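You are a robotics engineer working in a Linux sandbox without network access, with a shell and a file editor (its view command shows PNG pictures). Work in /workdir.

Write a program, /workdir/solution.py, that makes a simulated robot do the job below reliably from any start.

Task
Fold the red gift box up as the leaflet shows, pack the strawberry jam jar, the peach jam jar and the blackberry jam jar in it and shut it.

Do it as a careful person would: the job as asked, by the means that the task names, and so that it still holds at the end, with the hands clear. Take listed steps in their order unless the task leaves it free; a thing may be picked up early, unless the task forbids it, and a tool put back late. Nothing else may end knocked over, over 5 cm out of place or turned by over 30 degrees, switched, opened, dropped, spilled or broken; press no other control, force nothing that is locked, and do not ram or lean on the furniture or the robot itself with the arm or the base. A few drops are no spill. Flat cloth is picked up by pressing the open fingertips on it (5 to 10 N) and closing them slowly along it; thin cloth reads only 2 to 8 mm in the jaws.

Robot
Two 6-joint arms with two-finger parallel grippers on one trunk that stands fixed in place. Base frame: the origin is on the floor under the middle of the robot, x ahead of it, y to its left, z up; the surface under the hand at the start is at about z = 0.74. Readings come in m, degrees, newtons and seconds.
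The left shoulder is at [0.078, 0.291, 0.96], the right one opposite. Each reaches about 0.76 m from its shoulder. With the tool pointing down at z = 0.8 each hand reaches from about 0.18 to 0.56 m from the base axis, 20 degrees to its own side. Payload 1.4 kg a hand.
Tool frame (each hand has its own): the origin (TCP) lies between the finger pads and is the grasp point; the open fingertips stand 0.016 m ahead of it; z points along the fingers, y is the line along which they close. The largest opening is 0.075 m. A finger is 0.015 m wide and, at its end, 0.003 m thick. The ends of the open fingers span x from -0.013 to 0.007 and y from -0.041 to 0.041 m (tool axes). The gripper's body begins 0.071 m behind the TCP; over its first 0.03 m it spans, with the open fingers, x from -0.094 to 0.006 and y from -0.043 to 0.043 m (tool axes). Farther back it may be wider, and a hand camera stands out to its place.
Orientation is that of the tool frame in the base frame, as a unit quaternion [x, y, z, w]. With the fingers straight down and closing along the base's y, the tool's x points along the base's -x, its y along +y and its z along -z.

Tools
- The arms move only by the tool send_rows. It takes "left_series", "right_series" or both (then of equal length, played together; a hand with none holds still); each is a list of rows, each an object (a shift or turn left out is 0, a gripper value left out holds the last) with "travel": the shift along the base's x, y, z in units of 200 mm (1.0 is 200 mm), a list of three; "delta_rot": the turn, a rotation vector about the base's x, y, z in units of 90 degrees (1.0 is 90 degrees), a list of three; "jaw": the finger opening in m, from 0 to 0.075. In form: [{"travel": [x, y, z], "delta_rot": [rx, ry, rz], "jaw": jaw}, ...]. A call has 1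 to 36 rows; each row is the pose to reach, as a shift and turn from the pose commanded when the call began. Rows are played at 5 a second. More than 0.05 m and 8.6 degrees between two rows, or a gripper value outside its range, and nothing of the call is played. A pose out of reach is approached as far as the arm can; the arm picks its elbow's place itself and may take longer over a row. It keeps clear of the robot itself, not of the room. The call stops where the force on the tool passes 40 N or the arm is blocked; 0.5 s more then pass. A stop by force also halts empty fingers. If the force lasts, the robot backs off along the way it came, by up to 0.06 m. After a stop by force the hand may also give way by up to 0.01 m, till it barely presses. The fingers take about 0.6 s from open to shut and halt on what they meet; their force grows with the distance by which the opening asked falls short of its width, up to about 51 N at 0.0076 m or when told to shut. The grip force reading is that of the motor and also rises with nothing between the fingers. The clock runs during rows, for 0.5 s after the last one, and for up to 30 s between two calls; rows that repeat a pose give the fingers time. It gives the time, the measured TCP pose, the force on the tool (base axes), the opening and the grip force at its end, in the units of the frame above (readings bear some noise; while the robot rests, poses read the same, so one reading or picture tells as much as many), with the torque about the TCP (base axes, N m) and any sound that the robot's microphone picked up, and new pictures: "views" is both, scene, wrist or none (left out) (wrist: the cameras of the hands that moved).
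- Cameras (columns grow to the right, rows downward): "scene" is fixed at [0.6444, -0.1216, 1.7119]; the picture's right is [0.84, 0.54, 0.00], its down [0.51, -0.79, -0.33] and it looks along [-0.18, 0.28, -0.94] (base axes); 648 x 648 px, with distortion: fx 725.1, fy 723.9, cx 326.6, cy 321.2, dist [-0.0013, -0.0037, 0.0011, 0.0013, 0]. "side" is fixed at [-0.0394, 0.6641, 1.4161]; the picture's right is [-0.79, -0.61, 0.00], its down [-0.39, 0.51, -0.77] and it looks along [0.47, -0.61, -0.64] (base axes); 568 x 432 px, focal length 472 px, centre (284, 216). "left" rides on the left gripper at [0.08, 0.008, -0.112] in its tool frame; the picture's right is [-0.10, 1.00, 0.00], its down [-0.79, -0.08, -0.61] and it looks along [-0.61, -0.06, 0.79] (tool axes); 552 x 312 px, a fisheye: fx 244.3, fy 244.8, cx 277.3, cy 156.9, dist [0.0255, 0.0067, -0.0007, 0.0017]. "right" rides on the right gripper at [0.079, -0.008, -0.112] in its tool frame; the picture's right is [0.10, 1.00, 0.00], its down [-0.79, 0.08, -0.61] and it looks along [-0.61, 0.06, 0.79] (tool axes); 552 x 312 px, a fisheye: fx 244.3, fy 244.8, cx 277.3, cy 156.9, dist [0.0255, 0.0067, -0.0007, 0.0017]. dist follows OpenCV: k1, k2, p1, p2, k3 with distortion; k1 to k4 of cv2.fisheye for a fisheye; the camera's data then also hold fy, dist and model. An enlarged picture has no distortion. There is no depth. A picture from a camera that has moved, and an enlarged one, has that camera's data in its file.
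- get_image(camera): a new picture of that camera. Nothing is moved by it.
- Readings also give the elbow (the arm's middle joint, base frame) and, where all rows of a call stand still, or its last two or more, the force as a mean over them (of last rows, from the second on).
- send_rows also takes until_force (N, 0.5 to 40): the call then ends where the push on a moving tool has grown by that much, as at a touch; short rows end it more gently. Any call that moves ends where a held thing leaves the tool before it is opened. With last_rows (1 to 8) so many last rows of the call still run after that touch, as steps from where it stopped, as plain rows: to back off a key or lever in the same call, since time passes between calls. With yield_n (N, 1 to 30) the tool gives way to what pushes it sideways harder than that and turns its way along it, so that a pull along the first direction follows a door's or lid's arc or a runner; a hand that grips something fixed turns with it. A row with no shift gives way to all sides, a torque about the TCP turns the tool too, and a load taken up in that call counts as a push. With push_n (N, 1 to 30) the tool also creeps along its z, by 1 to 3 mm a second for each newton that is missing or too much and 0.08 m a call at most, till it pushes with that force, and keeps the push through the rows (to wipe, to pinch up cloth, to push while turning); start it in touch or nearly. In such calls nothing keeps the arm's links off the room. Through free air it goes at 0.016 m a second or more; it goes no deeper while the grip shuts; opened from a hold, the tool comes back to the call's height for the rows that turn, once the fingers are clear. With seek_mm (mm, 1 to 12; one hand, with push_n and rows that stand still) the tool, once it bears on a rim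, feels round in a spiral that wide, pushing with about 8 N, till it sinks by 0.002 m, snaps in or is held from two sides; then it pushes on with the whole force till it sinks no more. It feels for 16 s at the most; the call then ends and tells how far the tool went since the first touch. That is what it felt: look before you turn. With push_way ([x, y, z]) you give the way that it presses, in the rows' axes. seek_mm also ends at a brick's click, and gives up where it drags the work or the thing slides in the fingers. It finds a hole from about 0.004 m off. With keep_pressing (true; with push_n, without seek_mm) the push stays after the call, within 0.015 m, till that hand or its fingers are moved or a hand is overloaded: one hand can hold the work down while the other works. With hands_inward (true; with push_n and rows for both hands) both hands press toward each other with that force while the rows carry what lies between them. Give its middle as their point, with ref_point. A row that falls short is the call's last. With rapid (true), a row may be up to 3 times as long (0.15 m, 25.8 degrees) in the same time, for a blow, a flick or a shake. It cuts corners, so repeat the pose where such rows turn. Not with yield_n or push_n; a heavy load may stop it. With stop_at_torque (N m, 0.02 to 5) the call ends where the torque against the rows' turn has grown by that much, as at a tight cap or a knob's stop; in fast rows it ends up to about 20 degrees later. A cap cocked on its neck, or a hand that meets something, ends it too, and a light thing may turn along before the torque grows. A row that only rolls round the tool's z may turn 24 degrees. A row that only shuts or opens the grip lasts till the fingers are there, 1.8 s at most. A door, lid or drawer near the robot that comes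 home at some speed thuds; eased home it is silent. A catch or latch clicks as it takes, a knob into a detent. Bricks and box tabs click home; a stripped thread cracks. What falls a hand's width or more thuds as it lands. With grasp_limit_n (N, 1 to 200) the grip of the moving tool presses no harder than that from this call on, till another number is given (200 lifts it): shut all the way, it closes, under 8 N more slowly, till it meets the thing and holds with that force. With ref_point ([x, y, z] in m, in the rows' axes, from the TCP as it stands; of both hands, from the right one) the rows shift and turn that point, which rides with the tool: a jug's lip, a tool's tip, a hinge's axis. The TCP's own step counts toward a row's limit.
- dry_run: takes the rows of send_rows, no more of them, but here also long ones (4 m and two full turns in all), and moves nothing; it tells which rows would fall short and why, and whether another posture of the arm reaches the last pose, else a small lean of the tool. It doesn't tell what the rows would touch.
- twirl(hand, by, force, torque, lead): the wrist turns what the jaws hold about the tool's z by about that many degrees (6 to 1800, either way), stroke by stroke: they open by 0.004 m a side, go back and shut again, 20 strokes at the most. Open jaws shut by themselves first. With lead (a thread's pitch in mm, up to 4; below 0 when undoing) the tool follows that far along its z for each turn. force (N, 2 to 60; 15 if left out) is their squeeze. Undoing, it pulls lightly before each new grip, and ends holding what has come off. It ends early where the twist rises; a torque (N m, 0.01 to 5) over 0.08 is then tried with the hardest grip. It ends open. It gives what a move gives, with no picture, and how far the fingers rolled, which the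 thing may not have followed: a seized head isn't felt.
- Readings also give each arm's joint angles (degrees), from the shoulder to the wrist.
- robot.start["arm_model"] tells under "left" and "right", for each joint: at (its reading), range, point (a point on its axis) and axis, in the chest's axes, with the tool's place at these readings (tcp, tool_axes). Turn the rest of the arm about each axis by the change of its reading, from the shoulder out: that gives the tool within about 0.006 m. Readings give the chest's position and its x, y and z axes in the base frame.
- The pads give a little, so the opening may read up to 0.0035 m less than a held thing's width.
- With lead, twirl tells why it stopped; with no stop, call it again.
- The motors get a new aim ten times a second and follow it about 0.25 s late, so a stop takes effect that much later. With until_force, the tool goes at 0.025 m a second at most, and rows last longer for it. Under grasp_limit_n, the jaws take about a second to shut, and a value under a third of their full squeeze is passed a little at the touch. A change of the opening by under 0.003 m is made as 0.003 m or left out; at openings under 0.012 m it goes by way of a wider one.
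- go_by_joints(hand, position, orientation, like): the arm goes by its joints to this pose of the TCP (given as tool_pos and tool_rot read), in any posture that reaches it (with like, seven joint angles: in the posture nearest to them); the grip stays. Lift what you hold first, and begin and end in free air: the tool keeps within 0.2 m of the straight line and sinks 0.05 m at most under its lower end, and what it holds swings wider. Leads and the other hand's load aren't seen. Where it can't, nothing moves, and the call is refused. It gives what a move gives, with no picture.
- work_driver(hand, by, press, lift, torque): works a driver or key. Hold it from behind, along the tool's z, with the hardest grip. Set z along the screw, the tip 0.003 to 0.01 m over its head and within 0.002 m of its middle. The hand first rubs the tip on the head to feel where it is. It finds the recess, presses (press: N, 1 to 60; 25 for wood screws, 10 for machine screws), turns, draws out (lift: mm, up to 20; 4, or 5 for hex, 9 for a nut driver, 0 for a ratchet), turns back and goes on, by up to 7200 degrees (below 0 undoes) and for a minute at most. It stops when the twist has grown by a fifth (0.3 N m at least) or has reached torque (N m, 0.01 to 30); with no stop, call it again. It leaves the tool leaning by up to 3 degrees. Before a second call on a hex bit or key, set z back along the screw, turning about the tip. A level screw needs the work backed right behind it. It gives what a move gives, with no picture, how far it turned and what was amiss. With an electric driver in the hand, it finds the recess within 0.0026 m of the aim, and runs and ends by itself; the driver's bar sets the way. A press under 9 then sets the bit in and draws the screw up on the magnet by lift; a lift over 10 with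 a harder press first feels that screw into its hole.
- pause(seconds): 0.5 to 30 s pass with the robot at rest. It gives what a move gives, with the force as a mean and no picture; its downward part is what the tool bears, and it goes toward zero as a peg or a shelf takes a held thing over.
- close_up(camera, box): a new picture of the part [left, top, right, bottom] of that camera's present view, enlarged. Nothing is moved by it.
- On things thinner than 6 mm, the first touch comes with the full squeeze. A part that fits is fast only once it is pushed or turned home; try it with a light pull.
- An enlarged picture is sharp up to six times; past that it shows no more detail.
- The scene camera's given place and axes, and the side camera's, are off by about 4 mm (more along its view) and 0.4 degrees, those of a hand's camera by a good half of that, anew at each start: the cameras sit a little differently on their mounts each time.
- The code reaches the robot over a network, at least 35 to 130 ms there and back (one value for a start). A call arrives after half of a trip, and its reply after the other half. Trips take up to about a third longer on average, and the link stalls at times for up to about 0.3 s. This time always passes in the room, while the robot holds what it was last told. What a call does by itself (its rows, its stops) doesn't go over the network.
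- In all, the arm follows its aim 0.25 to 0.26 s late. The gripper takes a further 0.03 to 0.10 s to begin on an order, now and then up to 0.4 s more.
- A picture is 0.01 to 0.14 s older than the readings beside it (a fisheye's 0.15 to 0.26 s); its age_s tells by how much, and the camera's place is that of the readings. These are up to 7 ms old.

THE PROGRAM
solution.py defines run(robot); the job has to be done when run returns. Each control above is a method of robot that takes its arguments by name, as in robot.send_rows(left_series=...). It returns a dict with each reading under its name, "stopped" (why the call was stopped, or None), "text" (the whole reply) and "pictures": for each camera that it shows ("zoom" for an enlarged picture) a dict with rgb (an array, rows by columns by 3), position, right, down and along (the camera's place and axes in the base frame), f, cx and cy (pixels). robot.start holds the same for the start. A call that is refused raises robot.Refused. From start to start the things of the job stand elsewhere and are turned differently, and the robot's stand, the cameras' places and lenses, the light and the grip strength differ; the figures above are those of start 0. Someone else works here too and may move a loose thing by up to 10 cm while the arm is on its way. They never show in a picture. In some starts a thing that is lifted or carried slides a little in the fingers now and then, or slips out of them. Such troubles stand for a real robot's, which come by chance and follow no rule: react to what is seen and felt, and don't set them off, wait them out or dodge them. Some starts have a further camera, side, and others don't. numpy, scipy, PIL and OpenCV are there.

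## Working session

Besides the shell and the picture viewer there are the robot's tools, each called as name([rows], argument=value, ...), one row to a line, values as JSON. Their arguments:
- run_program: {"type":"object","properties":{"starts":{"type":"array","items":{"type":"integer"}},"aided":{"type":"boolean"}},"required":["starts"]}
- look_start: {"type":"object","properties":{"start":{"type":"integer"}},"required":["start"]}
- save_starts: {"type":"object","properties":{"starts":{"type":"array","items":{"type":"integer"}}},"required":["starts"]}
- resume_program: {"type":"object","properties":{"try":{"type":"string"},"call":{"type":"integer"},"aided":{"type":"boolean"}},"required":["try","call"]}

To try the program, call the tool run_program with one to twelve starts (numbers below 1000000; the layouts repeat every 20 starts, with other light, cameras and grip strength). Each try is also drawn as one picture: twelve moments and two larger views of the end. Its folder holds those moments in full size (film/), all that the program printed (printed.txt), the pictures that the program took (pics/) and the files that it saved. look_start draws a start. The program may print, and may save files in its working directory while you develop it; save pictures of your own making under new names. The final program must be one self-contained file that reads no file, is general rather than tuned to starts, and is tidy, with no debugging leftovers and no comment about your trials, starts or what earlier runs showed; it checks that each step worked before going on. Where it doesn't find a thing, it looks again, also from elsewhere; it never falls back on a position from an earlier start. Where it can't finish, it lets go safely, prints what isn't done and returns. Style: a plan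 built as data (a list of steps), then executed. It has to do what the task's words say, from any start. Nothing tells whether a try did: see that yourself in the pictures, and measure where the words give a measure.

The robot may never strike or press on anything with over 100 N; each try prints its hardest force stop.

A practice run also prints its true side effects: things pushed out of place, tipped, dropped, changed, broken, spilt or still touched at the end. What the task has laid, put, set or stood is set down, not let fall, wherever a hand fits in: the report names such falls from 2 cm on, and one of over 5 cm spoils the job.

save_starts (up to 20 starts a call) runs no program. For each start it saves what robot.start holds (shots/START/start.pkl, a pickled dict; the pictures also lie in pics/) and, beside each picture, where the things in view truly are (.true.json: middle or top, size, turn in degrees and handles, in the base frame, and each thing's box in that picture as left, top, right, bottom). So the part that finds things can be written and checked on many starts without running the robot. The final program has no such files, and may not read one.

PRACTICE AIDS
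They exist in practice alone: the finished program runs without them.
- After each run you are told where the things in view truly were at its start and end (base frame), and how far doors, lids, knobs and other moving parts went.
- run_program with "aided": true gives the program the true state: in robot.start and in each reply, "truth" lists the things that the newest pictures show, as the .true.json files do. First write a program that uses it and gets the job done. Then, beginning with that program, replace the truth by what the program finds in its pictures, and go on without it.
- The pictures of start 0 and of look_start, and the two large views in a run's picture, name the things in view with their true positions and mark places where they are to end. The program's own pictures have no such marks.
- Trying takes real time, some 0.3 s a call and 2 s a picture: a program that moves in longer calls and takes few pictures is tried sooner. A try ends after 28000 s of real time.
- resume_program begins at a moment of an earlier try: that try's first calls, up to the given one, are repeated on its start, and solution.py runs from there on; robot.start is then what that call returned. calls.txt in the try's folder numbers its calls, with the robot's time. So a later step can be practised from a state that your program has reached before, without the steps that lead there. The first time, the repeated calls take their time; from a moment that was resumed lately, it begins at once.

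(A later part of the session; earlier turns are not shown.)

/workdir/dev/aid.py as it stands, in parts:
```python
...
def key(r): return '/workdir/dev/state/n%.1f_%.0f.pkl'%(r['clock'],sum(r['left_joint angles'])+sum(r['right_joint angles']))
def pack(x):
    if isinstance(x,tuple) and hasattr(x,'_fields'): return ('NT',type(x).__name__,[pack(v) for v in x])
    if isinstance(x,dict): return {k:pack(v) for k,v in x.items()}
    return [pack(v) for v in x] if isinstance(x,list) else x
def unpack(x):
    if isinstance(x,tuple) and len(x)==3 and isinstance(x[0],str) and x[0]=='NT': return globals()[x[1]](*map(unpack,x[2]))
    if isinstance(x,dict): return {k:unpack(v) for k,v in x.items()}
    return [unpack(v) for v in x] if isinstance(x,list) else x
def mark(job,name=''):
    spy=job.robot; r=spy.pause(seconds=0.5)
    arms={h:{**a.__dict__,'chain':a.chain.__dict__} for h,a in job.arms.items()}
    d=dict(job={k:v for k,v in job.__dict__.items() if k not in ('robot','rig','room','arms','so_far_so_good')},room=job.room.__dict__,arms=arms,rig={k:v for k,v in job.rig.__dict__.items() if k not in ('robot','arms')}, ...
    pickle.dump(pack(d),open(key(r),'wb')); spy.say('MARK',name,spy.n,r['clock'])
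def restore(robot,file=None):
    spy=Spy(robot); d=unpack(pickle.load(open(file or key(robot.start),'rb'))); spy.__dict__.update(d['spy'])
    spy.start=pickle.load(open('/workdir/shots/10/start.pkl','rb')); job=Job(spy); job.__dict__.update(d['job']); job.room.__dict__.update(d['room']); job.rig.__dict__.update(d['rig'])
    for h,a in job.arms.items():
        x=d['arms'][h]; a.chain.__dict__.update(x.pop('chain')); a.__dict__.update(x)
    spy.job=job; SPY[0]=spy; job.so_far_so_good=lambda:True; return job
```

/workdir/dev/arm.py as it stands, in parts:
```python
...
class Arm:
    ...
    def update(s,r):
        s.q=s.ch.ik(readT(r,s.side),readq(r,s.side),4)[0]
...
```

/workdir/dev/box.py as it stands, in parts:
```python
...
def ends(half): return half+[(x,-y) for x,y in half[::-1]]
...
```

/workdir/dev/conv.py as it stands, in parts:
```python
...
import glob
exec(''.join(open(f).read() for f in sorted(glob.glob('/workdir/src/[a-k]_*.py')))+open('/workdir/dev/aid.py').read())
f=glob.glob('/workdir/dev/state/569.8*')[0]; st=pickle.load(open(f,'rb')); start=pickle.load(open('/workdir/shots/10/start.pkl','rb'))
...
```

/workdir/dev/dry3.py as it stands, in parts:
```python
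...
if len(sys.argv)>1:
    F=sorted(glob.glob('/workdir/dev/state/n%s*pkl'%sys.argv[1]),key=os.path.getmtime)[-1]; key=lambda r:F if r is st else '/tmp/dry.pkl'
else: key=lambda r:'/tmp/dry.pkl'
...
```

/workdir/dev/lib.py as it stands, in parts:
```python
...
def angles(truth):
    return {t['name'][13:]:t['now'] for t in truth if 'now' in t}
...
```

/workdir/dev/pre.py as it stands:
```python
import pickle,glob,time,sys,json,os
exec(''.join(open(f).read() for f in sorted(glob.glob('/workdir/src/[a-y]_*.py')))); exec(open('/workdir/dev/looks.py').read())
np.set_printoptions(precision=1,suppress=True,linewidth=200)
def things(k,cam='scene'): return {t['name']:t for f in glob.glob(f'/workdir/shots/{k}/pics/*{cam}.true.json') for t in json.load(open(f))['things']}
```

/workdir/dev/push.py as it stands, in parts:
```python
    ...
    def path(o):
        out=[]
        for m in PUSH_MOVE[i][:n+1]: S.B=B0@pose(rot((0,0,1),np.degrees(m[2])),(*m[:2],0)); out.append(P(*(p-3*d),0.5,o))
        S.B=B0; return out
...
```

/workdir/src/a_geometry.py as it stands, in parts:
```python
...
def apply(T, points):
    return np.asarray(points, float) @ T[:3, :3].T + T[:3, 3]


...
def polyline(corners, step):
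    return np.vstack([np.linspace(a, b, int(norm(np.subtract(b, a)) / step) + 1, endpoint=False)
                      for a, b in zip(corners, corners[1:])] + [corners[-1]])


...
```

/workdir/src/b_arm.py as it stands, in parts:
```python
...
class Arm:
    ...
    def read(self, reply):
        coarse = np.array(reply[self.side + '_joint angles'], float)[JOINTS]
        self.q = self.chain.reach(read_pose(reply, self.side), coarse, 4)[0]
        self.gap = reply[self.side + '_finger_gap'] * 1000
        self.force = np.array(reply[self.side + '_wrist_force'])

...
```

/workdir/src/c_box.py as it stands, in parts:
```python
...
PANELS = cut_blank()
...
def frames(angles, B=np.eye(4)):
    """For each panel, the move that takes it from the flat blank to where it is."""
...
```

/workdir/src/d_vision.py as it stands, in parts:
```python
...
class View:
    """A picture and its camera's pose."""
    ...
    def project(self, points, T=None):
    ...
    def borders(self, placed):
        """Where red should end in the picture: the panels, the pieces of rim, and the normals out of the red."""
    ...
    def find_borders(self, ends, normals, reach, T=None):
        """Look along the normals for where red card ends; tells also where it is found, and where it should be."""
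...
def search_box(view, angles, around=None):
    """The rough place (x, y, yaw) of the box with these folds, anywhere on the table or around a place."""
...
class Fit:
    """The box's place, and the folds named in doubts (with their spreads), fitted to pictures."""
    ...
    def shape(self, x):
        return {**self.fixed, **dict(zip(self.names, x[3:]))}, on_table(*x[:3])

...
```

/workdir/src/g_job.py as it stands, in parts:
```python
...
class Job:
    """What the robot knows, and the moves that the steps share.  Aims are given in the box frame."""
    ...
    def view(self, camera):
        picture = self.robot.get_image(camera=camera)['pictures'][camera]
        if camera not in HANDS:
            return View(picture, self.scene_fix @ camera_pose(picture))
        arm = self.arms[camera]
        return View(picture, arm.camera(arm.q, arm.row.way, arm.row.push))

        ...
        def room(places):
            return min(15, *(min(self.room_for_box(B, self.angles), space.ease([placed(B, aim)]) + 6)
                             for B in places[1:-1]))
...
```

View /workdir/runs/083_start10/pics/003_zoom.png

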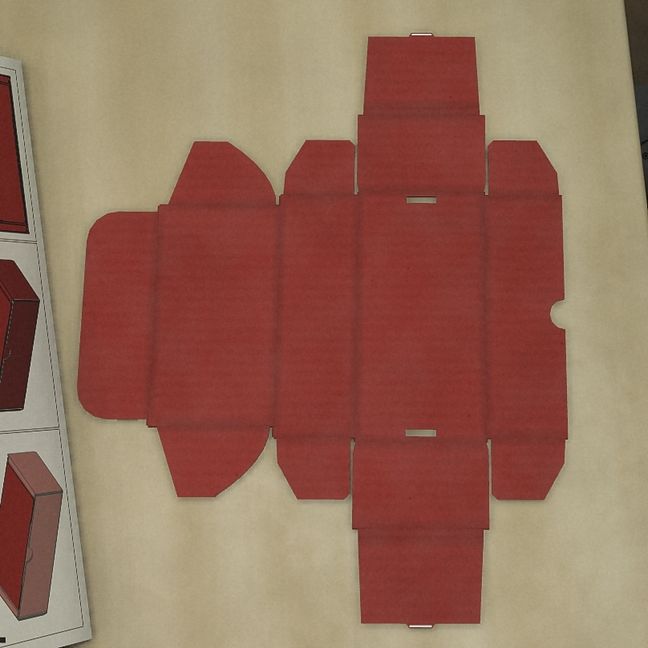

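```bash
cd /workdir && cat dev/looks.py | head -40; cat > /tmp/t1.py <<'E'
exec(open('/workdir/dev/pre.py').read())
def load(f):
    j=json.load(open(f+'.json')); rgb=cv2.imread(f+'.png')[...,::-1].copy(); return j,rgb
j,rgb=load('/workdir/runs/083_start10/pics/003_zoom'); print(j)
E
python3 /tmp/t1.py; grep -n "^##\|TROUBLE\|UNFIN\|click\|LOOK\|LID" runs/083_start16/log.txt | cut -c1-150 | head -90
```

```text
# saved looks: load(), sheet()
import glob,os,pickle
def load(f):
    d=pickle.load(open(f,'rb')); d['V']=[View({**p,'rgb':cv2.imdecode(p['rgb'],1)},T) for p,T in d['views']]; d['name']=f.split('runs/')[-1].replace('_start','s').replace('/look',':')[:-4]; return d
def outline(view,B,ang,img=None,color=(0,255,0),names=None):
    img=view.picture['rgb'].copy() if img is None else img
    for n,T in frames(ang,B).items():
        if names is None or n in names: cv2.polylines(img,[np.clip(view.project(apply(T,RIMS[n]))*8,-2e4,2e4).astype('i4')],False,color,1,cv2.LINE_AA,3)
    return img
def sheet(imgs,file,h=330,cols=4):
    imgs=[cv2.resize(i,(int(i.shape[1]*h/i.shape[0]),h),interpolation=cv2.INTER_AREA) for i in imgs]; rows=[np.hstack(imgs[k:k+cols]) for k in range(0,len(imgs),cols)]; w=max(r.shape[1] for r in rows)
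    cv2.imwrite(file,np.vstack([np.pad(r,((0,0),(0,w-r.shape[1]),(0,0))) for r in rows])[...,::-1])
{'position': [0.363, 0.2636, 1.7826], 'right': [-0.9978, 0.0663, 0.0], 'down': [0.0638, 0.9595, -0.2745], 'along': [-0.0182, -0.2739, -0.9616], 'f': 1418.5, 'cx': 421.3, 'cy': 100.7, 'age_s': 0.089}
1:## 0 find the blank and the jars False
3:   LID strawberry 550 radial [1.7 0.9 0.5]
4:   LID strawberry 45 None [0.7 0.9 0.5]
5:   LID peach 550 radial [0.2 3.3 0.5]
6:   LID peach 45 None [-0.3  2.8  0.5]
7:   LID blackberry 550 radial [-2.9  2.7  0.5]
8:   LID blackberry 45 None [0.1 2.2 0.5]
9:## 0 calibrate the right arm [472. 194. -76.]
10:## 0 calibrate the left arm [472. 194. -76.]
12:## 1 move the box to where the hands can work on it [472. 194. -76.]
18:   LOOK 59 [0.1 0.3 0.2] 0.63 calls 2
19:TROUBLE the box did not get to where it is wanted bring/expect
20:   LOOK 63 [0.  0.3 0.2] 0.63 calls 2
22:## 1 lift the front wall off the table [440. 143. -43.]
34:TROUBLE out of the left arm's reach lift_flap/move/move/solve
38:## 1 fold the front wall up [438. 141. -43.]
58:## 2 move the box to where the hands can work on it [441. 135. -44.]
63:## 2 lift the tuck flap off the table [386. 159. -24.]
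84:   LOOK 139 [-0.4  0.2  0.2] 0.65 calls 2
86:## 2 fold the back wall up [386. 158. -25.]
91:TROUBLE stopped in row 9 (right hand): the arm was blocked (hand on something outside); the commanded pose is now the measured one raise_back/move/
94:UNFINISHED {'front': 69, 'tuck': 26}
97:## 2 fold the back wall up [382. 154. -27.]
132:## 3 move the box to where the hands can work on it [382. 154. -27.]
139:   LOOK 179 [0.3 0.2 0.3] 0.56 calls 2
142:## 3 lift the right side flap off the table [390. 225. -90.]
173:   LOOK 202 [ 0.2 -0.2  0.4] 0.75 calls 5
176:## 3 lift the left side flap off the table [391. 221. -89.]
209:   LOOK 223 [ 0.8 -0.2  0.4] 0.66 calls 2
212:## 3 fold the right back ear in [391. 223. -90.]
237:## 3 fold the right front ear in [392. 223. -90.]
248:## 3 crease the right side flap [392. 224. -89.]
275:## 4 move the box to where the hands can work on it [393. 224. -89.]
286:## 4 fold the left back ear in [393. 220. -81.]
301:   LOOK 286 [0.5 0.7 0.2] 0.76 outerR:20+89 calls 2
308:   LOOK 291 [-0.4  0.1  0.5] 0.69 front:90-7 outerR:20+89 calls 2
311:## 4 fold the left front ear in [395. 219. -81.]
314:   LOOK 295 [-0.2  0.8  0.6] 0.69 outerR:20+89 calls 2
321:   LOOK 300 [-0.1  0.3  0.5] 0.65 outerR:20+89 calls 2
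324:## 4 crease the left side flap [399. 216. -82.]
327:   LOOK 304 [-0.1  0.6  0.5] 0.79 outerR:20+88 calls 2
348:   LOOK 316 [0.3 0.5 0.2] 0.74 innerR:17+27 outerR:20+88 calls 2
351:## 5 roll the left side wall in and lock it [400. 216. -83.]
354:   LOOK 320 [0.3 0.2 0.2] 0.86 innerR:17+27 outerR:20+89 calls 2
385:   LOOK 337 [0.3 0.7 0.6] 0.81 innerL:115-25 front earR:91-69 front earL:90+5 topL:64+26 calls 2
438:   !! {'heard': 'click', 'stops so far': 1}
444:## 5 roll the right side wall in and lock it [400. 215. -83.]
453:   LOOK 372 [-0.2  0.6  0.3] 0.65 front earL:90+5 calls 2
474:TROUBLE the right fingers shut to 12.3 mm build_side/roll_side/squeeze_side/pinch/expect
485:   LOOK 391 [0.3 0.2 0.6] 0.63 back earR:87-89 outerR:54+54 front earL:89+5 calls 2
486:UNFINISHED {'front': 89, 'tuck': 17, 'back': 89, 'lid': 2, 'innerR': 42, 'innerL': 96, 'back earR': -2, 'front earR': 92, 'outerR': 108, 'topR': 5
489:## 5 roll the right side wall in and lock it [392. 220. -82.]
494:   LOOK 396 [0.4 0.6 0.6] 0.73 front earL:89+5 calls 2
505:   LOOK 403 [0.3 0.5 0.6] 0.67 topR:55+57 front earL:89+5 calls 2
528:   !! {'heard': 'click', 'stops so far': 1}
534:## 6 move the box to where the hands can work on it [391. 220. -82.]
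549:   LOOK 426 [-0.5  0.8 -0.4] 0.62 back earR:89-45 calls 2
552:## 6 take the strawberry jam jar [387. 108. -84.]
553:   LID strawberry 45 None [0.7 0.9 0.5]
556:   LID strawberry 60 fisheye [ 0.2 -1.6  0.5]
565:## 6 stand the strawberry jam jar in the box [387. 108. -84.]
568:   LOOK 437 [ 0.1 -0.7  0.2] 0.63 front:90-5 lid:7+6 back earR:89-45 calls 2
569:TROUBLE the box is not as it was left set_jar/approach/expect
572:   LOOK 442 [ 0.8  0.7 -0.1] 0.71 tuck:21-5 back:90-8 lid:6+13 back earR:89-45 calls 2
573:UNFINISHED {'front': 89, 'tuck': 16, 'back': 83, 'lid': 19, 'innerR': 96, 'innerL': 96, 'back earR': 44, 'front earR': 92, 'outerR': 91, 'topR': 8
576:## 6 move the box to where the hands can work on it [378. 138. -83.]
584:   LOOK 455 [0.8 1.3 0.4] 0.68 front earL:89+5 calls 9
587:   LOOK 458 [0.4 1.4 0.4] 0.55 front earL:89+5 calls 2
600:   LOOK 469 [ 0.9  1.  -0. ] 0.58 front earL:89+5 calls 5
603:## 6 stand the strawberry jam jar in the box [386. 100. -85.]
606:TROUBLE right hand out of reach, approached as far as the arm can set_jar/approach/travel/swing/play/play
613:   LOOK 478 [ 0.4  0.3 -0.2] 0.56 back earR:89-43 calls 2
614:UNFINISHED {'front': 89, 'tuck': 20, 'back': 90, 'lid': 3, 'innerR': 96, 'innerL': 96, 'back earR': 46, 'front earR': 92, 'outerR': 90, 'topR': 84
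617:## 6 move the box to where the hands can work on it [383. 133. -82.]
622:   LOOK 483 [ 0.2  0.1 -0.4] 0.59 front earL:89+5 calls 2
635:   LOOK 491 [ 0.   0.3 -0.5] 0.60 front earL:89+5 calls 2
638:## 6 stand the strawberry jam jar in the box [384. 103. -85.]
642:TROUBLE right hand out of reach, approached as far as the arm can set_jar/approach/travel/swing/play/play
649:   LOOK 504 [ 0.2  1.1 -0.3] 0.63 back earR:89-43 calls 5
650:UNFINISHED {'front': 89, 'tuck': 19, 'back': 90, 'lid': 4, 'innerR': 96, 'innerL': 96, 'back earR': 46, 'front earR': 92, 'outerR': 91, 'topR': 84
653:## 6 move the box to where the hands can work on it [382. 138. -82.]
661:   LOOK 517 [ 0.5  1.3 -0.2] 0.66 front earL:89+5 calls 9
664:   LOOK 523 [ 0.1  1.2 -0.4] 0.60 front earL:89+5 calls 5
677:   LOOK 531 [-0.1  1.2 -0.3] 0.58 front earL:89+5 calls 2
680:## 6 stand the strawberry jam jar in the box [384. 103. -85.]
683:TROUBLE right hand out of reach, approached as far as the arm can set_jar/approach/travel/swing/play/play
690:   LOOK 543 [0.9 0.8 0.5] 0.66 back earR:89-44 calls 5
691:UNFINISHED {'front': 89, 'tuck': 19, 'back': 90, 'lid': 4, 'innerR': 96, 'innerL': 96, 'back earR': 46, 'front earR': 92, 'outerR': 92, 'topR': 84
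694:## 6 move the box to where the hands can work on it [381. 138. -81.]
699:   LOOK 551 [1.  0.8 0.4] 0.55 front earL:89+5 calls 5
```

```bash
cd /workdir && cat > dev/looks.py <<'E'
# saved looks: load(), outline(), sheet()
import glob,os,pickle
def load(f):
    d=pickle.load(open(f,'rb')); d['V']=[View({**p,'rgb':cv2.imdecode(p['rgb'],1)},T) for p,T in d['views']]; d['name']=f.split('runs/')[-1].replace('_start','s').replace('/look',':')[:-4]; return d
def outline(view,B,ang,img=None,color=(0,255,0),names=None):
    img=view.picture['rgb'].copy() if img is None else img
    for n,T in frames(ang,B).items():
        if names is None or n in names: cv2.polylines(img,[np.clip(view.project(apply(T,polyline([*PANELS[n].outline,PANELS[n].outline[0]],8)))*8,-2e4,2e4).astype('i4')],False,color,1,cv2.LINE_AA,3)
    return img
def ev(view): return np.stack([(view.evidence>0)*255,(view.evidence<0)*200,(view.evidence==0)*120],-1).astype('u1')
def sheet(imgs,file,h=330,cols=4):
    imgs=[cv2.resize(i,(int(i.shape[1]*h/i.shape[0]),h),interpolation=cv2.INTER_AREA) for i in imgs]; rows=[np.hstack(imgs[k:k+cols]) for k in range(0,len(imgs),cols)]; w=max(r.shape[1] for r in rows)
    cv2.imwrite(file,np.vstack([np.pad(r,((0,0),(0,w-r.shape[1]),(0,0))) for r in rows])[...,::-1])
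E
cat > /tmp/t1.py <<'E'
exec(open('/workdir/dev/pre.py').read())
im=[]
for n in (286,391,426):
    d=load(f'/workdir/runs/083_start16/look{n:03d}.pkl')
    for v in d['V'][:2]: im+=[v.picture['rgb'],ev(v)]
sheet(im,'/tmp/a.png',h=260,cols=4)
E
python3 /tmp/t1.py
```

```text
(no output)
```

View /tmp/a.png

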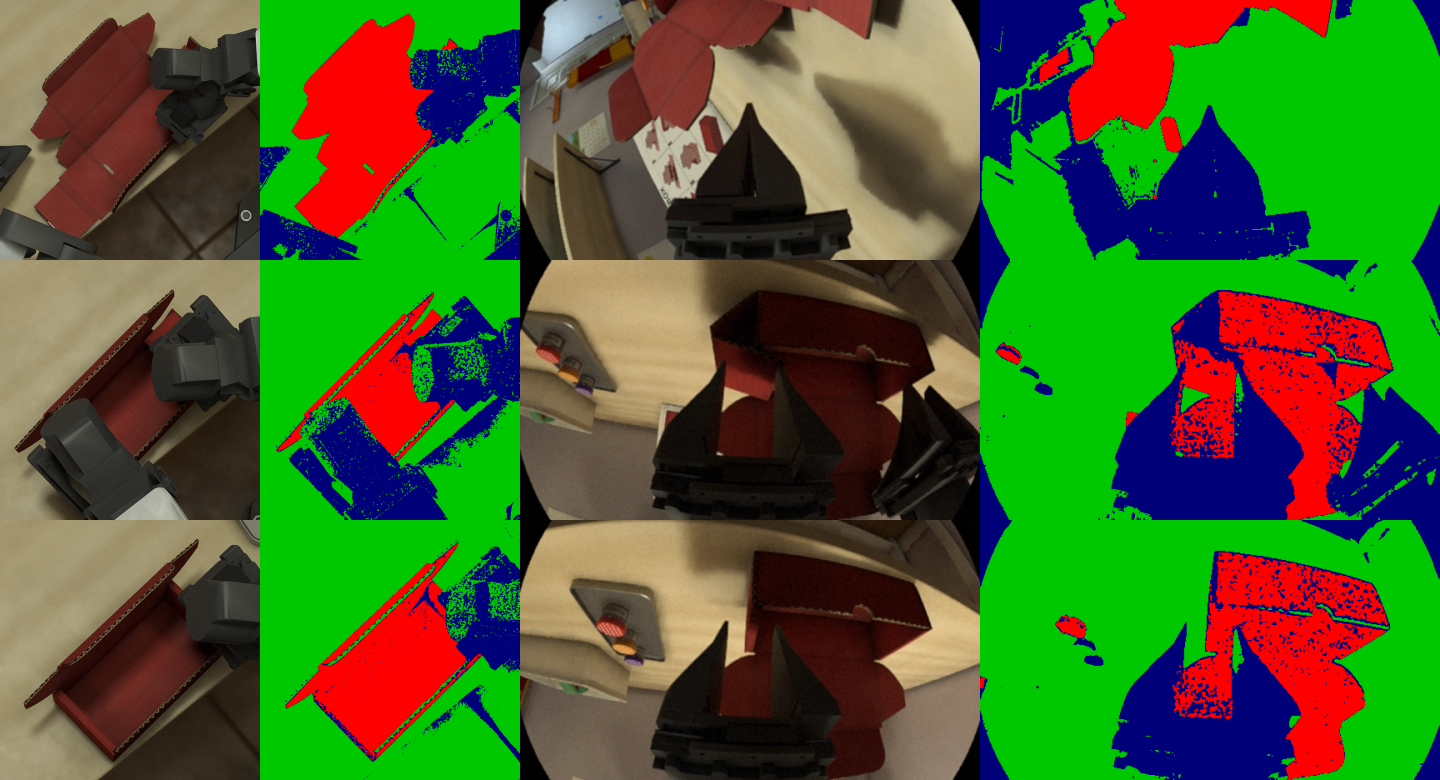

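```bash
cd /workdir && cat >> dev/looks.py <<'E'
def pic(f):
    j=json.load(open(f+'.json')); j['rgb']=cv2.imread(f+'.png')[...,::-1].copy(); return j
def marks(view,F,reach=2):
    img=view.picture['rgb'].copy(); panels,ends,normals=view.borders(frames(F.angles,F.B))
    if len(ends):
        seen,found,vis=view.find_borders(ends,normals,round(reach*(1.7 if view.picture.get('model')=='fisheye' else 1))); u=view.project(ends.mean(1)); m=abs(((u-seen)*normals).sum(1))
        for p,f,v,x in zip(u,found,vis,m): cv2.circle(img,tuple(int(c) for c in p.round()),2,(0,255,0) if f and x<1 else (255,255,0) if f else (0,0,255) if v else (255,255,255),-1)
    return img
E
cat > /tmp/t1.py <<'E'
exec(open('/workdir/dev/pre.py').read())
v=View(pic('/workdir/runs/083_start10/pics/003_zoom')); s=View(pic('/workdir/runs/083_start10/pics/002_scene'))
p=search_box(s,{}); F=Fit([v,s],p,{},{}); print(p,F.x,F.share); im=[marks(v,F)]
F=Fit([v],p,{},{}); print(p,F.x,F.share)
d=load('/workdir/runs/083_start16/look179.pkl'); F=Fit(d['V'],*d['guess']); print(F.share,len(d['V'])); im+=[marks(v,F) for v in d['V']]
sheet(im,'/tmp/a.png',h=520,cols=3)
E
python3 /tmp/t1.py
```

```text
[355. 125. -92.] [354.4 128.8 -93.9] 0.4674329501915709
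[355. 125. -92.] [354.3 129.8 -93.9] 0.4559386973180077
0.5697674418604651 2
```

View /tmp/a.png

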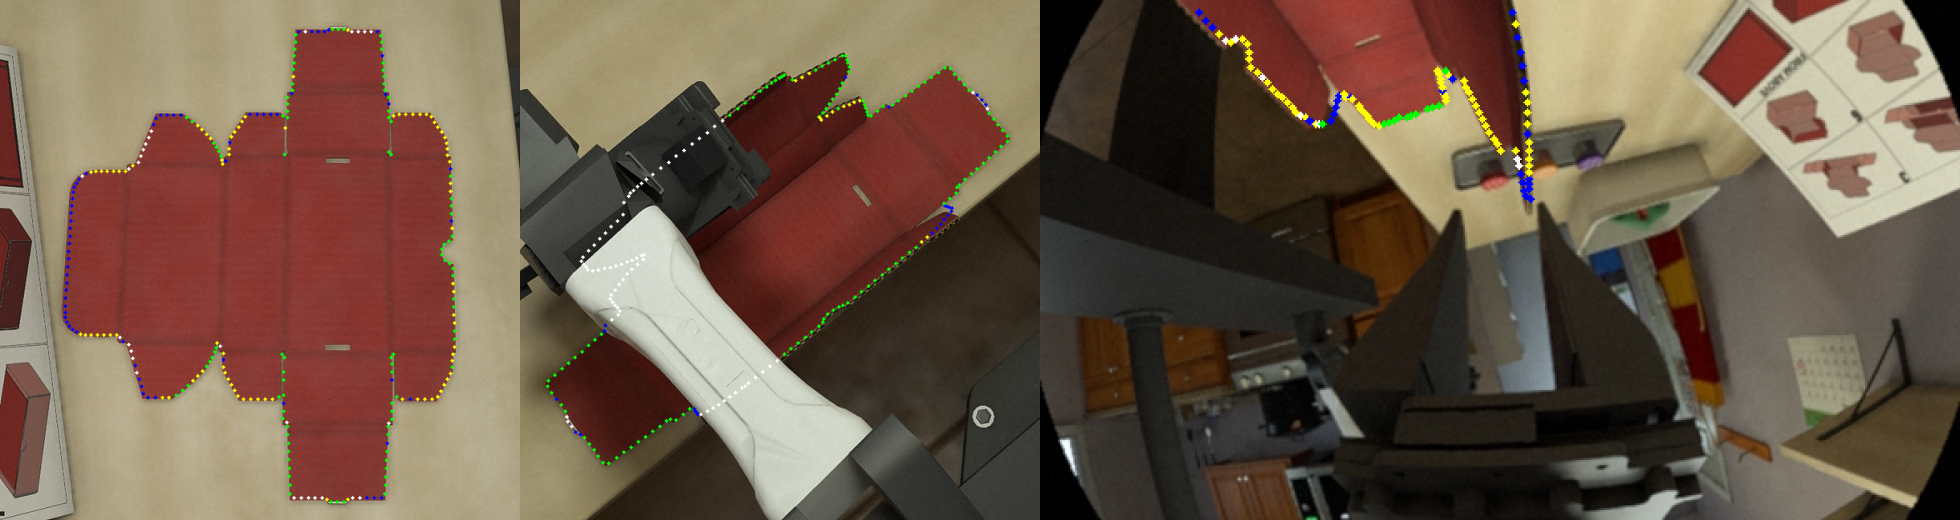

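```bash
cd /workdir && sed -n '362,550p' runs/083_start16/log.txt | grep -v "!! {'stops so far': .}" | grep -v "approach\|take\|MARK\|LOOK" | sed 's/build_side.//; s/backear/bE/g; s/frontear/fE/g' | cut -c1-130
```

```text
324 596s roll_side l(-73,-6,53) e(1,-2,-2) g46.2 topL=73 innerL=24
325 597s roll_side l(-72,-6,47) e(1,-2,-0) g43.0 topL=81 innerL=33
326 598s roll_side l(-78,-4,38) e(1,0,3) g29.7 topL=88 innerL=55
327 600s roll_side l(-84,-2,33) e(0,3,3) g18.2 fEL=93 topL=86 innerL=78
328 602s roll_side/squeeze_side l(-88,-1,33) e(-3,4,6) g9.8 S56 fEL=90 topL=71 innerL=109
329 604s roll_side/squeeze_side l(-89,-1,33) e(1,4,6) g8.4 S52 topL=63 innerL=116 box 2,-0,-0,1,1
330 605s squeeze_side/pinch l(-89,-1,33) e(1,4,5) g8.8 S10 box 2,-0,-0,1,0
331 607s roll_side l(-88,-1,33) e(1,4,6) g8.8 S10
332 608s let_go/release r(47,-46,35) e(2,2,-0) g2.4 S56 box 2,-0,-0,1,0
333 610s let_go/release r(48,-46,36) e(2,2,1) g27.6 topL=64
338 617s hold_ear r(87,18,76) e(-0,-2,-2) g27.6
339 619s hold_ear r(86,47,41) e(-3,2,2) g27.6
340 621s hold_ear/pinch r(88,46,41) e(-1,2,1) g2.1 S56 bER=90
341 624s hold_ear r(86,31,38) e(-2,-0,3) g2.1 S56
342 625s hold_ear/release r(87,31,39) e(1,0,0) g2.1 S56
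343 627s hold_ear/release r(84,32,40) e(-2,1,2) g26.9 bER=87
344 629s hold_ear r(87,36,38) e(-1,-1,1) g26.9 topL=65 innerL=115
345 631s hold_ear/pinch r(87,35,37) e(-1,-1,1) g2.1 S56 bER=90
346 633s hold_ear r(86,26,34) e(-1,1,4) g2.1 S56 bER=89
347 635s lock_side l(-88,-1,32) e(-1,4,5) g9.1 S6
348 637s lock_side l(-88,-1,31) e(0,4,3) g9.1 S6 topL=67 innerL=113
349 638s lock_side l(-88,-1,29) e(-0,4,1) g9.1 S6
350 640s lock_side l(-89,-2,26) e(-1,3,-2) g9.1 S7 topL=68 innerL=112
351 642s lock_side/squeeze_side l(-88,-2,28) e(-2,3,1) g9.1 S56 topL=71 innerL=109 bER=90 box 1,-1,-1,3,1
352 644s lock_side/squeeze_side l(-88,-3,26) e(-1,0,-1) g8.4 S56 topL=67 innerL=113 box -1,-3,-1,2,1
353 645s squeeze_side/pinch l(-88,-3,26) e(-1,-0,-1) g9.1 S10 box -1,-3,-1,2,1
354 647s lock_side l(-88,-2,25) e(-0,-3,-2) g9.1 S6 box 0,-5,0,1,0
355 648s lock_side l(-89,-2,25) e(-1,-3,-2) g9.1 S7 box 0,-5,0,0,0
356 650s lock_side l(-88,-2,25) e(-0,-3,-2) g9.5 S7 topL=69 innerL=111 box 0,-5,0,0,0
357 652s lock_side l(-89,-3,23) e(-1,-4,-5) g9.5 S7 box 0,-5,0,0,0
358 654s lock_side/squeeze_side l(-87,-3,25) e(-3,-4,-2) g9.1 S56 topL=72 innerL=108 bER=91 box 0,-5,0,3,1
359 655s lock_side/squeeze_side l(-88,-4,23) e(-2,-5,-5) g8.4 S56 topL=68 innerL=112 bER=90 box -2,-6,0,2,1
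360 657s squeeze_side/pinch l(-88,-3,23) e(-2,-5,-4) g9.1 S9 box -2,-7,0,2,1
361 659s lock_side l(-87,-3,23) e(-2,-7,-4) g9.1 S7 box -2,-8,0,1,1
362 660s lock_side l(-88,-2,22) e(-2,-7,-6) g9.5 S7 box -1,-8,1,0,0
363 662s lock_side l(-89,-1,23) e(-2,-6,-5) g9.5 S7 topL=69 innerL=111 box -1,-8,1,0,0
   !! {'heard': 'click', 'stops so far': 1}
364 663s lock_side l(-89,-2,21) e(-2,-7,-6) g9.5 S8 topL=80 innerL=100 box -1,-8,1,0,0
365 665s lock_side l(-88,-3,20) e(-2,-8,-8) g9.1 S28 box -1,-8,1,0,0
## 5 roll the right side wall in and lock it [400. 215. -83.]
367 667s let_go/release r(86,26,34) e(-1,-1,0) g2.1 S56 box -1,-8,1,0,0
368 669s let_go/release r(86,27,34) e(-1,-1,0) g26.9 bER=87 box -1,-8,0,0,0
373 676s roll_side r(115,-2,25) e(-1,1,2) g74.9 wingR=-1
374 680s roll_side r(81,-6,80) e(0,-4,-5) g74.9 outerR=83 bER=89
375 682s roll_side r(85,-9,58) e(0,-6,-9) g46.5
376 684s roll_side r(72,-8,51) e(-3,-5,-4) g45.5 outerR=90 topR=72 innerR=27
377 686s roll_side r(71,-7,44) e(-3,-4,-2) g42.7 topR=84 innerR=32 bER=90 box -2,-1,-0,0,0
378 687s roll_side r(77,-6,38) e(-3,-3,3) g28.3 topR=98 innerR=43 box -2,-1,-0,0,0
379 688s roll_side r(84,-5,38) e(-2,-2,8) g18.5 fER=91 innerR=60 box -3,-1,-0,0,0
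380 690s roll_side/squeeze_side r(81,-7,43) e(-8,-1,16) g16.4 S53 r(-2,4,0) fER=92 topL=81 topR=91 innerL=99 innerR=70 bER=92 box 
381 692s roll_side/squeeze_side r(86,-6,39) e(-7,0,12) g11.9 S54 topL=80 topR=73 innerL=101 innerR=98 box -5,0,1,0,0
382 693s squeeze_side/pinch r(86,-6,39) e(-6,0,12) g12.3 S8 topR=74 bER=89 box -5,0,1,0,0
TROUBLE the right fingers shut to 12.3 mm roll_side/squeeze_side/pinch/expect
385 695s let_go/release r(85,-4,39) e(-8,2,12) g37.4 fER=89 outerR=87 topR=72 innerR=72 box -5,0,1,0,0
386 696s recover/let_go r(91,-32,75) e(-1,1,-1) g37.4 outerR=55 topR=57 innerR=53 bER=87 box -5,-1,1,0,0
387 698s let_go/release l(-88,-3,19) e(-1,-0,0) g8.8 S27 box -5,-1,1,0,0
388 699s let_go/release l(-88,-5,19) e(-1,-0,0) g33.9 outerR=54 box -5,0,-0,0,0
389 700s recover/let_go l(-86,-26,70) e(-0,5,3) g33.9 box -5,0,-0,0,0
UNFINISHED {'front': 89, 'tuck': 17, 'back': 89, 'lid': 2, 'innerR': 42, 'innerL': 96, 'back earR': -2, 'front earR': 92, 'outerR'
## 5 roll the right side wall in and lock it [392. 220. -82.]
393 706s clamp_front/travel r(216,14,149) e(2,1,-0) g37.4 back=89 lid=0 tuck=19
400 720s clamp_front l(-52,-47,34) e(-0,-2,-0) g2.4 S56
404 725s roll_side r(107,-4,47) e(-8,2,19) g74.9 fER=112 outerR=58 innerR=63 bER=111
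405 729s roll_side r(77,-6,85) e(-3,-1,0) g74.9 fER=92 outerR=89 innerR=52 bER=89
406 731s roll_side r(84,-12,58) e(-1,-6,-8) g46.2 outerR=87
407 733s roll_side r(75,-13,47) e(1,-7,-8) g46.5 outerR=84 topR=59 innerR=54
408 735s roll_side r(73,-12,41) e(0,-6,-6) g42.3 outerR=87 topR=66 innerR=59
409 736s roll_side r(80,-9,34) e(0,-3,-2) g29.0 topR=80 innerR=70
410 738s roll_side r(84,-8,33) e(-0,-2,2) g18.5 fER=90 outerR=90 topR=84 innerR=80
411 740s roll_side/squeeze_side r(87,-8,34) e(1,-0,7) g9.5 S56 r(-2,2,-1) topR=74 innerR=106 box -2,3,0,1,0
412 741s roll_side/squeeze_side r(88,-9,35) e(-1,-2,7) g8.4 S55 front=91 topR=68 innerR=112 box -1,2,0,2,2
413 743s squeeze_side/pinch r(88,-9,35) e(-1,-2,7) g9.1 S9 box -1,2,0,2,2
414 744s roll_side r(88,-9,34) e(-1,-2,6) g9.1 S9 box -1,2,0,2,2
   !! {'heard': 'click', 'stops so far': 1}
415 746s lock_side r(87,-9,29) e(-1,-1,1) g9.5 S6 front=90 topR=81 innerR=99 box -1,3,0,0,0
416 747s lock_side r(87,-9,29) e(-2,-1,1) g9.1 S28 box -1,3,0,0,0
## 6 move the box to where the hands can work on it [391. 220. -82.]
418 749s let_go/release l(-52,-47,33) e(-0,1,-1) g2.4 S56 box -1,3,0,1,0
419 751s let_go/release l(-52,-47,33) e(-0,1,-1) g27.3 box -1,3,0,1,0
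420 752s park/let_go l(-80,-45,79) e(0,3,-1) g27.3 box -1,3,0,1,0
421 759s park/travel l(-337,-115,224) e(1,1,-0) g27.3 box -1,3,0,1,0
422 764s bring/carry r(89,-8,29) e(-4,1,-0) g9.1 S28 box 111,-19,-2,1,1
423 766s let_go/release r(88,-9,30) e(-5,0,0) g33.9 innerR=98 box -2,2,1,0,0
424 768s bring/let_go r(91,-36,77) e(-2,0,-1) g33.9 box -2,2,1,0,0
```

```bash
cd /workdir && cat > /tmp/t1.py <<'E'
exec(open('/workdir/dev/pre.py').read())
for s,ns in ((17,(385,402,441,472,511)),(16,(320,337,372))):
  for n in ns:
    try: d=load(f'/workdir/runs/083_start{s}/look{n:03d}.pkl')
    except Exception as e: continue
    F=Fit(d['V'],*d['guess'])
    print(s,n,{k:(d['ang'][k],k in d['fresh'],round(F.angles[k])) for k in ('front','back','front earL','back earL')})
E
python3 /tmp/t1.py; sed -n '72,92p' runs/083_start17/log.txt | cut -c1-120;  grep -n "front=" runs/083_start16/log.txt | sed 's/ .*\(front=[0-9]*\).*/ \1/' | tr '\n' ' '
```

```text
17 385 {'front': (90.6, True, 91), 'back': (55.3, False, 56), 'front earL': (93.6, True, 94), 'back earL': (87.5, True, 88)}
17 402 {'front': (91.2, True, 91), 'back': (55.3, False, 58), 'front earL': (89.6, True, 94), 'back earL': (89.7, True, 91)}
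17 441 {'front': (86.1, True, 86), 'back': (55.3, False, 74), 'front earL': (88.9, True, 94), 'back earL': (87.6, True, 89)}
17 472 {'front': (89.6, True, 89), 'back': (71.2, False, 71), 'front earL': (89.5, True, 94), 'back earL': (89.5, True, 94)}
17 511 {'front': (89.6, False, 89), 'back': (71.2, False, 91), 'front earL': (89.4, True, 94), 'back earL': (89.4, False, 93)}
16 320 {'front': (90.8, True, 90), 'back': (55.7, False, 58), 'front earL': (93.9, True, 94), 'back earL': (88.8, True, 89)}
16 337 {'front': (91.1, True, 91), 'back': (55.7, False, 60), 'front earL': (89.7, True, 94), 'back earL': (89.8, True, 91)}
16 372 {'front': (89.6, True, 89), 'back': (55.7, False, 91), 'front earL': (89.6, True, 94), 'back earL': (89.6, True, 93)}
## 1 fold the front wall up [327. 203.  -6.]
140 239s approach/travel l(15,-117,61) e(-1,-2,-2) g20.3
143 241s raise_front/take l(22,-108,34) e(0,-2,-2) g20.3
144 242s take/settle l(22,-107,34) e(1,-1,-1) g20.3
145 244s raise_front/take l(34,-81,14) e(-2,1,-2) g20.3
146 246s raise_front/take l(35,-79,22) e(1,0,-3) g12.4 front=24 box 2,5,1,5,2
147 248s take/pinch l(35,-74,24) e(1,4,-0) g2.7 S30 front=38 box 2,4,1,1,1
149 257s action/raise_front l(33,-22,20) e(-1,2,1) g3.0 S25 frontearR=-24 front=148 frontearL=-24 box 2,8,1,0,0
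150 264s action/raise_front l(34,-49,37) e(0,0,-1) g2.7 S27 frontearR=-10 front=89 frontearL=-10 box 2,2,1,1,0
151 265s raise_front/release l(34,-49,37) e(1,0,-0) g2.7 S27 box 3,2,1,1,0
152 267s raise_front/release l(34,-48,36) e(1,0,-1) g27.8 front=82 box 3,1,1,1,0
155 269s action/raise_front l(33,-53,36) e(-3,-1,-1) g12.2 front=80
156 271s raise_front/pinch l(33,-53,36) e(-3,0,-1) g2.7 S30
157 277s action/raise_front l(30,-19,20) e(-4,-0,2) g3.5 S29 frontearR=-27 front=149 frontearL=-27 box 3,4,0,0,0
158 284s action/raise_front l(32,-49,37) e(-1,1,-1) g2.7 S29 frontearR=-13 front=89 frontearL=-13 box 3,2,0,1,0
159 285s raise_front/release l(32,-49,37) e(-0,-0,-0) g2.7 S28 box 3,2,0,1,0
160 286s raise_front/release l(29,-48,34) e(-3,1,-3) g27.8 front=86 box 3,2,0,1,0
163 288s action/raise_front l(35,-51,35) e(-2,-0,-2) g11.6
164 290s raise_front/pinch l(35,-50,36) e(-3,0,-2) g2.7 S29
165 291s action/raise_front l(34,-55,35) e(-2,-3,-2) g2.7 S30 front=79 box 1,-3,0,1,0
MARK  166 292.3
28:72 front=2 29:73 front=7 30:74 front=12 31:75 front=20 32:76 front=29 33:77 front=42 35:80 front=18 43:91 front=36 44:93 front=146 45:94 front=88 47:96 front=80 48:99 front=78 50:101 front=148 51:102 front=90 53:104 front=85 55:108 front=84 56:109 front=78 88:145 front=74 90:146 front=70 104:158 front=69 226:234 front=90 279:271 front=88 281:272 front=85 298:283 front=90 329:305 front=91 452:370 front=90 523:412 front=91 529:415 front=90 
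```

```bash
cd /workdir && sed -n '552,616p' runs/083_start16/log.txt | grep -v "!! {'stops so far': .}" | grep -v "MARK" | cut -c1-210;  sed -n '12,37p' runs/083_start16/log.txt | cut -c1-130
```

```text
## 6 take the strawberry jam jar [387. 108. -84.]
   LID strawberry 45 None [0.7 0.9 0.5]
429 774s take_jar/travel r(276,46,74) e(1,1,-0) g59.8
   LID strawberry 60 fisheye [ 0.2 -1.6  0.5]
431 776s action/take_jar r(277,45,18) e(-1,-1,-1) g59.8
432 779s take_jar/pinch r(277,45,17) e(-1,-0,-2) g40.6 S27
433 780s action/take_jar r(276,47,75) e(-2,2,-4) g40.6 S27 straw(273,50,96)t0
## 6 stand the strawberry jam jar in the box [387. 108. -84.]
435 785s approach/travel r(114,7,102) e(1,1,9) g40.6 S27 back=90 wingR=-2 lid=7 tuck=21 box -31,-7,1,0,0 straw(109,7,124)t1
   LOOK 437 [ 0.1 -0.7  0.2] 0.63 front:90-5 lid:7+6 back earR:89-45 calls 2
TROUBLE the box is not as it was left set_jar/approach/expect
440 787s recover r(115,7,104) e(1,0,1) g40.6 S26
   LOOK 442 [ 0.8  0.7 -0.1] 0.71 tuck:21-5 back:90-8 lid:6+13 back earR:89-45 calls 2
UNFINISHED {'front': 89, 'tuck': 16, 'back': 83, 'lid': 19, 'innerR': 96, 'innerL': 96, 'back earR': 44, 'front earR': 92, 'outerR': 91, 'topR': 84, 'back earL': 93, 'front earL': 94, 'outerL': 90, 'topL': 84}
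## 6 move the box to where the hands can work on it [378. 138. -83.]
445 798s park/travel r(662,-204,222) e(-1,-1,-1) g40.6 S26 box -0,-4,-2,0,0 straw(665,-204,242)t10
446 806s approach/travel l(17,-43,102) e(-1,-0,1) g30.4 lid=3 box -0,-4,-2,0,0
452 810s views_all_round/travel l(-163,-29,254) e(2,1,-0) g30.4 box -0,-4,-2,0,0
   LOOK 455 [0.8 1.3 0.4] 0.68 front earL:89+5 calls 9
456 814s approach/travel l(18,-47,102) e(1,-1,1) g30.4
   LOOK 458 [0.4 1.4 0.4] 0.55 front earL:89+5 calls 2
459 817s bring/take l(23,-45,71) e(-0,1,1) g30.4
460 818s bring/take l(35,-46,37) e(-2,-0,-0) g30.4
461 821s take/pinch l(36,-48,37) e(-1,1,-0) g2.8 S28
462 825s bring/carry l(36,-48,37) e(-1,-1,-0) g2.8 S29 box 37,5,-0,1,0 straw(626,-211,244)t11
463 826s let_go/release l(37,-47,37) e(-0,-0,-0) g27.6
464 828s bring/let_go l(15,-45,86) e(1,3,-1) g27.6
   LOOK 469 [ 0.9  1.  -0. ] 0.58 front earL:89+5 calls 5
## 6 stand the strawberry jam jar in the box [386. 100. -85.]
   !! {'right hand out of reach, approached as far as the arm can': 'row 31 (row 31: the arm would meet the other arm; short by 0.009 m and 2.0 degrees)', 'stops so far': 1}
471 837s approach/travel r(147,29,100) e(0,0,0) g40.6 S26 box -32,-4,0,0,0 straw(144,30,122)t1
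TROUBLE right hand out of reach, approached as far as the arm can set_jar/approach/travel/swing/play/play
474 838s recover r(145,26,100) e(-2,1,0) g40.6 S27 box -32,-3,1,0,0 straw(143,27,122)t1
475 840s let_go/release l(37,-62,87) e(-6,-11,-1) g52.5 r(-3,1,-1) box -32,-0,3,0,0 straw(143,28,122)t2
476 841s recover/let_go l(24,-48,138) e(3,3,1) g52.5 wingR=2 box -33,-0,3,1,0 straw(136,21,122)t1
   LOOK 478 [ 0.4  0.3 -0.2] 0.56 back earR:89-43 calls 2
UNFINISHED {'front': 89, 'tuck': 20, 'back': 90, 'lid': 3, 'innerR': 96, 'innerL': 96, 'back earR': 46, 'front earR': 92, 'outerR': 90, 'topR': 84, 'back earL': 93, 'front earL': 94, 'outerL': 90, 'topL': 84}
## 1 move the box to where the hands can work on it [472. 194. -76.]
49 98s push_blank/travel l(-185,55,40) e(1,1,-0) g0.0
52 100s bring/push_blank l(-185,53,9) e(-0,-1,-0) g0.0
53 102s bring/push_blank l(-185,53,1) e(-0,-1,1) g0.0
54 108s bring/push_blank l(-186,44,-0) e(1,2,-0) g0.0 box 41,-44,33,1,0
55 109s bring/push_blank l(-183,51,34) e(4,3,-1) g0.0 box 41,-44,33,1,0
   LOOK 59 [0.1 0.3 0.2] 0.63 calls 2
TROUBLE the box did not get to where it is wanted bring/expect
   LOOK 63 [0.  0.3 0.2] 0.63 calls 2
MARK  64 111.3
## 1 lift the front wall off the table [440. 143. -43.]
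65 114s approach/travel l(-24,-78,59) e(0,-3,0) g67.9
68 116s action/lift_flap l(-24,-78,8) e(1,-2,0) g67.9
69 119s action/lift_flap l(-26,-80,3) e(-1,-4,1) g67.5
70 125s action/lift_flap l(-27,-77,3) e(-1,-4,1) g56.7 S4 box 1,-4,-0,1,0
71 126s action/lift_flap l(-27,-77,3) e(-2,-4,1) g53.9 S7 box 1,-4,-0,1,0
72 127s action/lift_flap l(-27,-78,4) e(-1,-1,-0) g53.9 S8 front=2 box 1,-4,-0,0,0
73 128s action/lift_flap l(-26,-78,6) e(-1,-1,-0) g53.9 S8 front=7 box 1,-4,-0,0,0
74 129s action/lift_flap l(-26,-77,10) e(-1,-1,0) g53.9 S8 front=12 box 1,-4,-0,0,0
75 130s action/lift_flap l(-26,-76,14) e(-1,-1,1) g53.9 S16 front=20 box 1,-4,-0,0,0
76 132s action/lift_flap l(-26,-74,18) e(-1,-0,1) g53.9 S15 front=29 box 1,-4,-0,0,0
77 133s action/lift_flap l(-26,-70,24) e(-1,1,2) g53.9 S16 front=42 box 1,-4,-0,0,0
TROUBLE out of the left arm's reach lift_flap/move/move/solve
80 136s let_go/release l(-26,-71,24) e(-1,-1,-0) g39.9 S0 front=18 box -0,-3,-0,1,0
81 137s let_go/release l(-27,-73,26) e(-2,-2,2) g64.8 box -0,-3,-0,1,0
MARK  84 138.7
```

```bash
cd /workdir && grep -n "MARK" runs/083_start7/log.txt | tail -7 | tr '\n' ' '; echo; grep -n "MARK" runs/083_start16/log.txt | tr '\n' ' ' | sed 's/MARK  //g'; echo; grep -n "MARK" runs/083_start17/log.txt | tr '\n' ' '| sed 's/MARK  //g'; echo; sed -n '86,131p' runs/083_start16/log.txt | grep -v "!! {'stops so far': .}" | cut -c1-140
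cat > dev/st.py <<'E'
# offline: job=state(clock) restores a marked state
exec(open('/workdir/dev/pre.py').read())
_src=open('/workdir/dev/aid.py').read(); exec(_src[_src.index('def pack('):_src.index('def mark(')])
def state(clock):
    f=sorted(glob.glob('/workdir/dev/state/n%s*pkl'%clock),key=os.path.getmtime)[-1]; d=unpack(pickle.load(open(f,'rb')))
    class R: start=pickle.load(open('/workdir/shots/10/start.pkl','rb')); Refused=KeyboardInterrupt
    job=Job(R); job.__dict__.update(d['job']); job.room.__dict__.update(d['room']); job.rig.__dict__.update(d['rig']); job.truth=d['spy']
    for h,a in job.arms.items():
        x=d['arms'][h]; a.chain.__dict__.update(x.pop('chain')); a.__dict__.update(x)
    return job
E
```

```text
91:MARK  161 286.0 111:MARK  182 321.3 122:MARK  194 344.6 136:MARK  206 357.8 150:MARK  218 371.1 164:MARK  230 384.4 178:MARK  242 397.6 
11:48 86.3 21:64 111.3 37:84 138.7 57:110 194.4 62:116 202.7 85:140 239.4 96:152 262.6 131:174 311.2 141:180 322.2 175:203 359.8 211:224 394.9 236:243 431.5 247:252 445.4 274:269 478.6 285:275 493.3 310:292 530.9 323:301 548.7 350:317 582.0 443:366 666.1 488:392 702.3 533:417 747.8 551:427 769.2 564:434 781.3 575:443 788.9 602:470 830.1 616:479 842.7 637:492 866.8 652:505 881.3 679:532 916.5 693:544 930.1 714:563 956.4 729:576 970.7 
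11:48 81.7 53:118 200.9 71:139 234.8 92:166 292.3 97:172 302.2 116:192 334.4 137:215 370.9 153:234 428.5 158:240 440.0 176:260 476.9 195:281 514.6 208:299 552.4 215:308 567.3 232:330 605.6 238:336 621.1 253:355 661.9 260:364 680.4 275:382 716.8 332:442 817.3 400:512 937.3 466:581 1054.9 531:649 1172.6 599:720 1292.3 
## 2 fold the back wall up [386. 158. -25.]
142 253s approach/travel r(83,13,75) e(2,6,-0) g0.3
145 255s action/raise_back r(81,10,10) e(1,2,-0) g0.3 front=74
   !! {'stopped': 'stopped in row 9 (right hand): the arm was blocked (hand on something outside); the commanded pose is now the measured on
146 258s action/raise_back r(81,8,4) e(0,0,0) g0.0 front=70
TROUBLE stopped in row 9 (right hand): the arm was blocked (hand on something outside); the commanded pose is now the measured one raise_bac
149 261s recover/let_go r(82,-55,90) e(-1,-3,-5) g0.3 box -1,-6,-2,1,0
UNFINISHED {'front': 69, 'tuck': 26}
MARK  152 262.6
## 2 fold the back wall up [382. 154. -27.]
154 265s approach/travel r(79,6,76) e(-2,-1,-0) g0.3
157 267s action/raise_back r(80,7,8) e(-0,0,-2) g0.3
158 270s action/raise_back r(78,7,5) e(-1,0,-1) g0.0 front=69
160 275s approach/travel l(-15,251,53) e(-3,-0,-3) g20.6
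163 277s raise_back/take l(-4,246,33) e(0,1,2) g20.6
164 278s take/settle l(-4,245,33) e(0,1,2) g20.6
165 279s take/settle l(-4,245,33) e(0,1,2) g20.6
166 280s raise_back/take l(17,224,14) e(-2,-0,-0) g20.6
167 282s raise_back/take l(20,221,20) e(1,2,-2) g11.5
168 284s take/pinch l(20,218,22) e(1,-1,0) g2.4 S29 tuck=39
169 292s action/raise_back l(19,-6,172) e(-0,5,0) g2.4 S30 back=101 lid=6 tuck=9
170 296s park/let_go r(80,-61,94) e(-0,-0,-1) g0.3
171 302s park/travel r(180,-687,221) e(0,0,-3) g0.3
172 306s action/raise_back l(17,-110,88) e(-1,1,0) g2.4 S30 outerL=-1 back=139 backearR=-5 lid=16 tuck=2 box 0,-0,0,3,3
173 310s action/raise_back l(20,66,178) e(-1,2,1) g2.4 S29 back=77 backearL=-1 backearR=-1 lid=4 tuck=21 box -0,5,1,1,0
MARK  174 311.2
```

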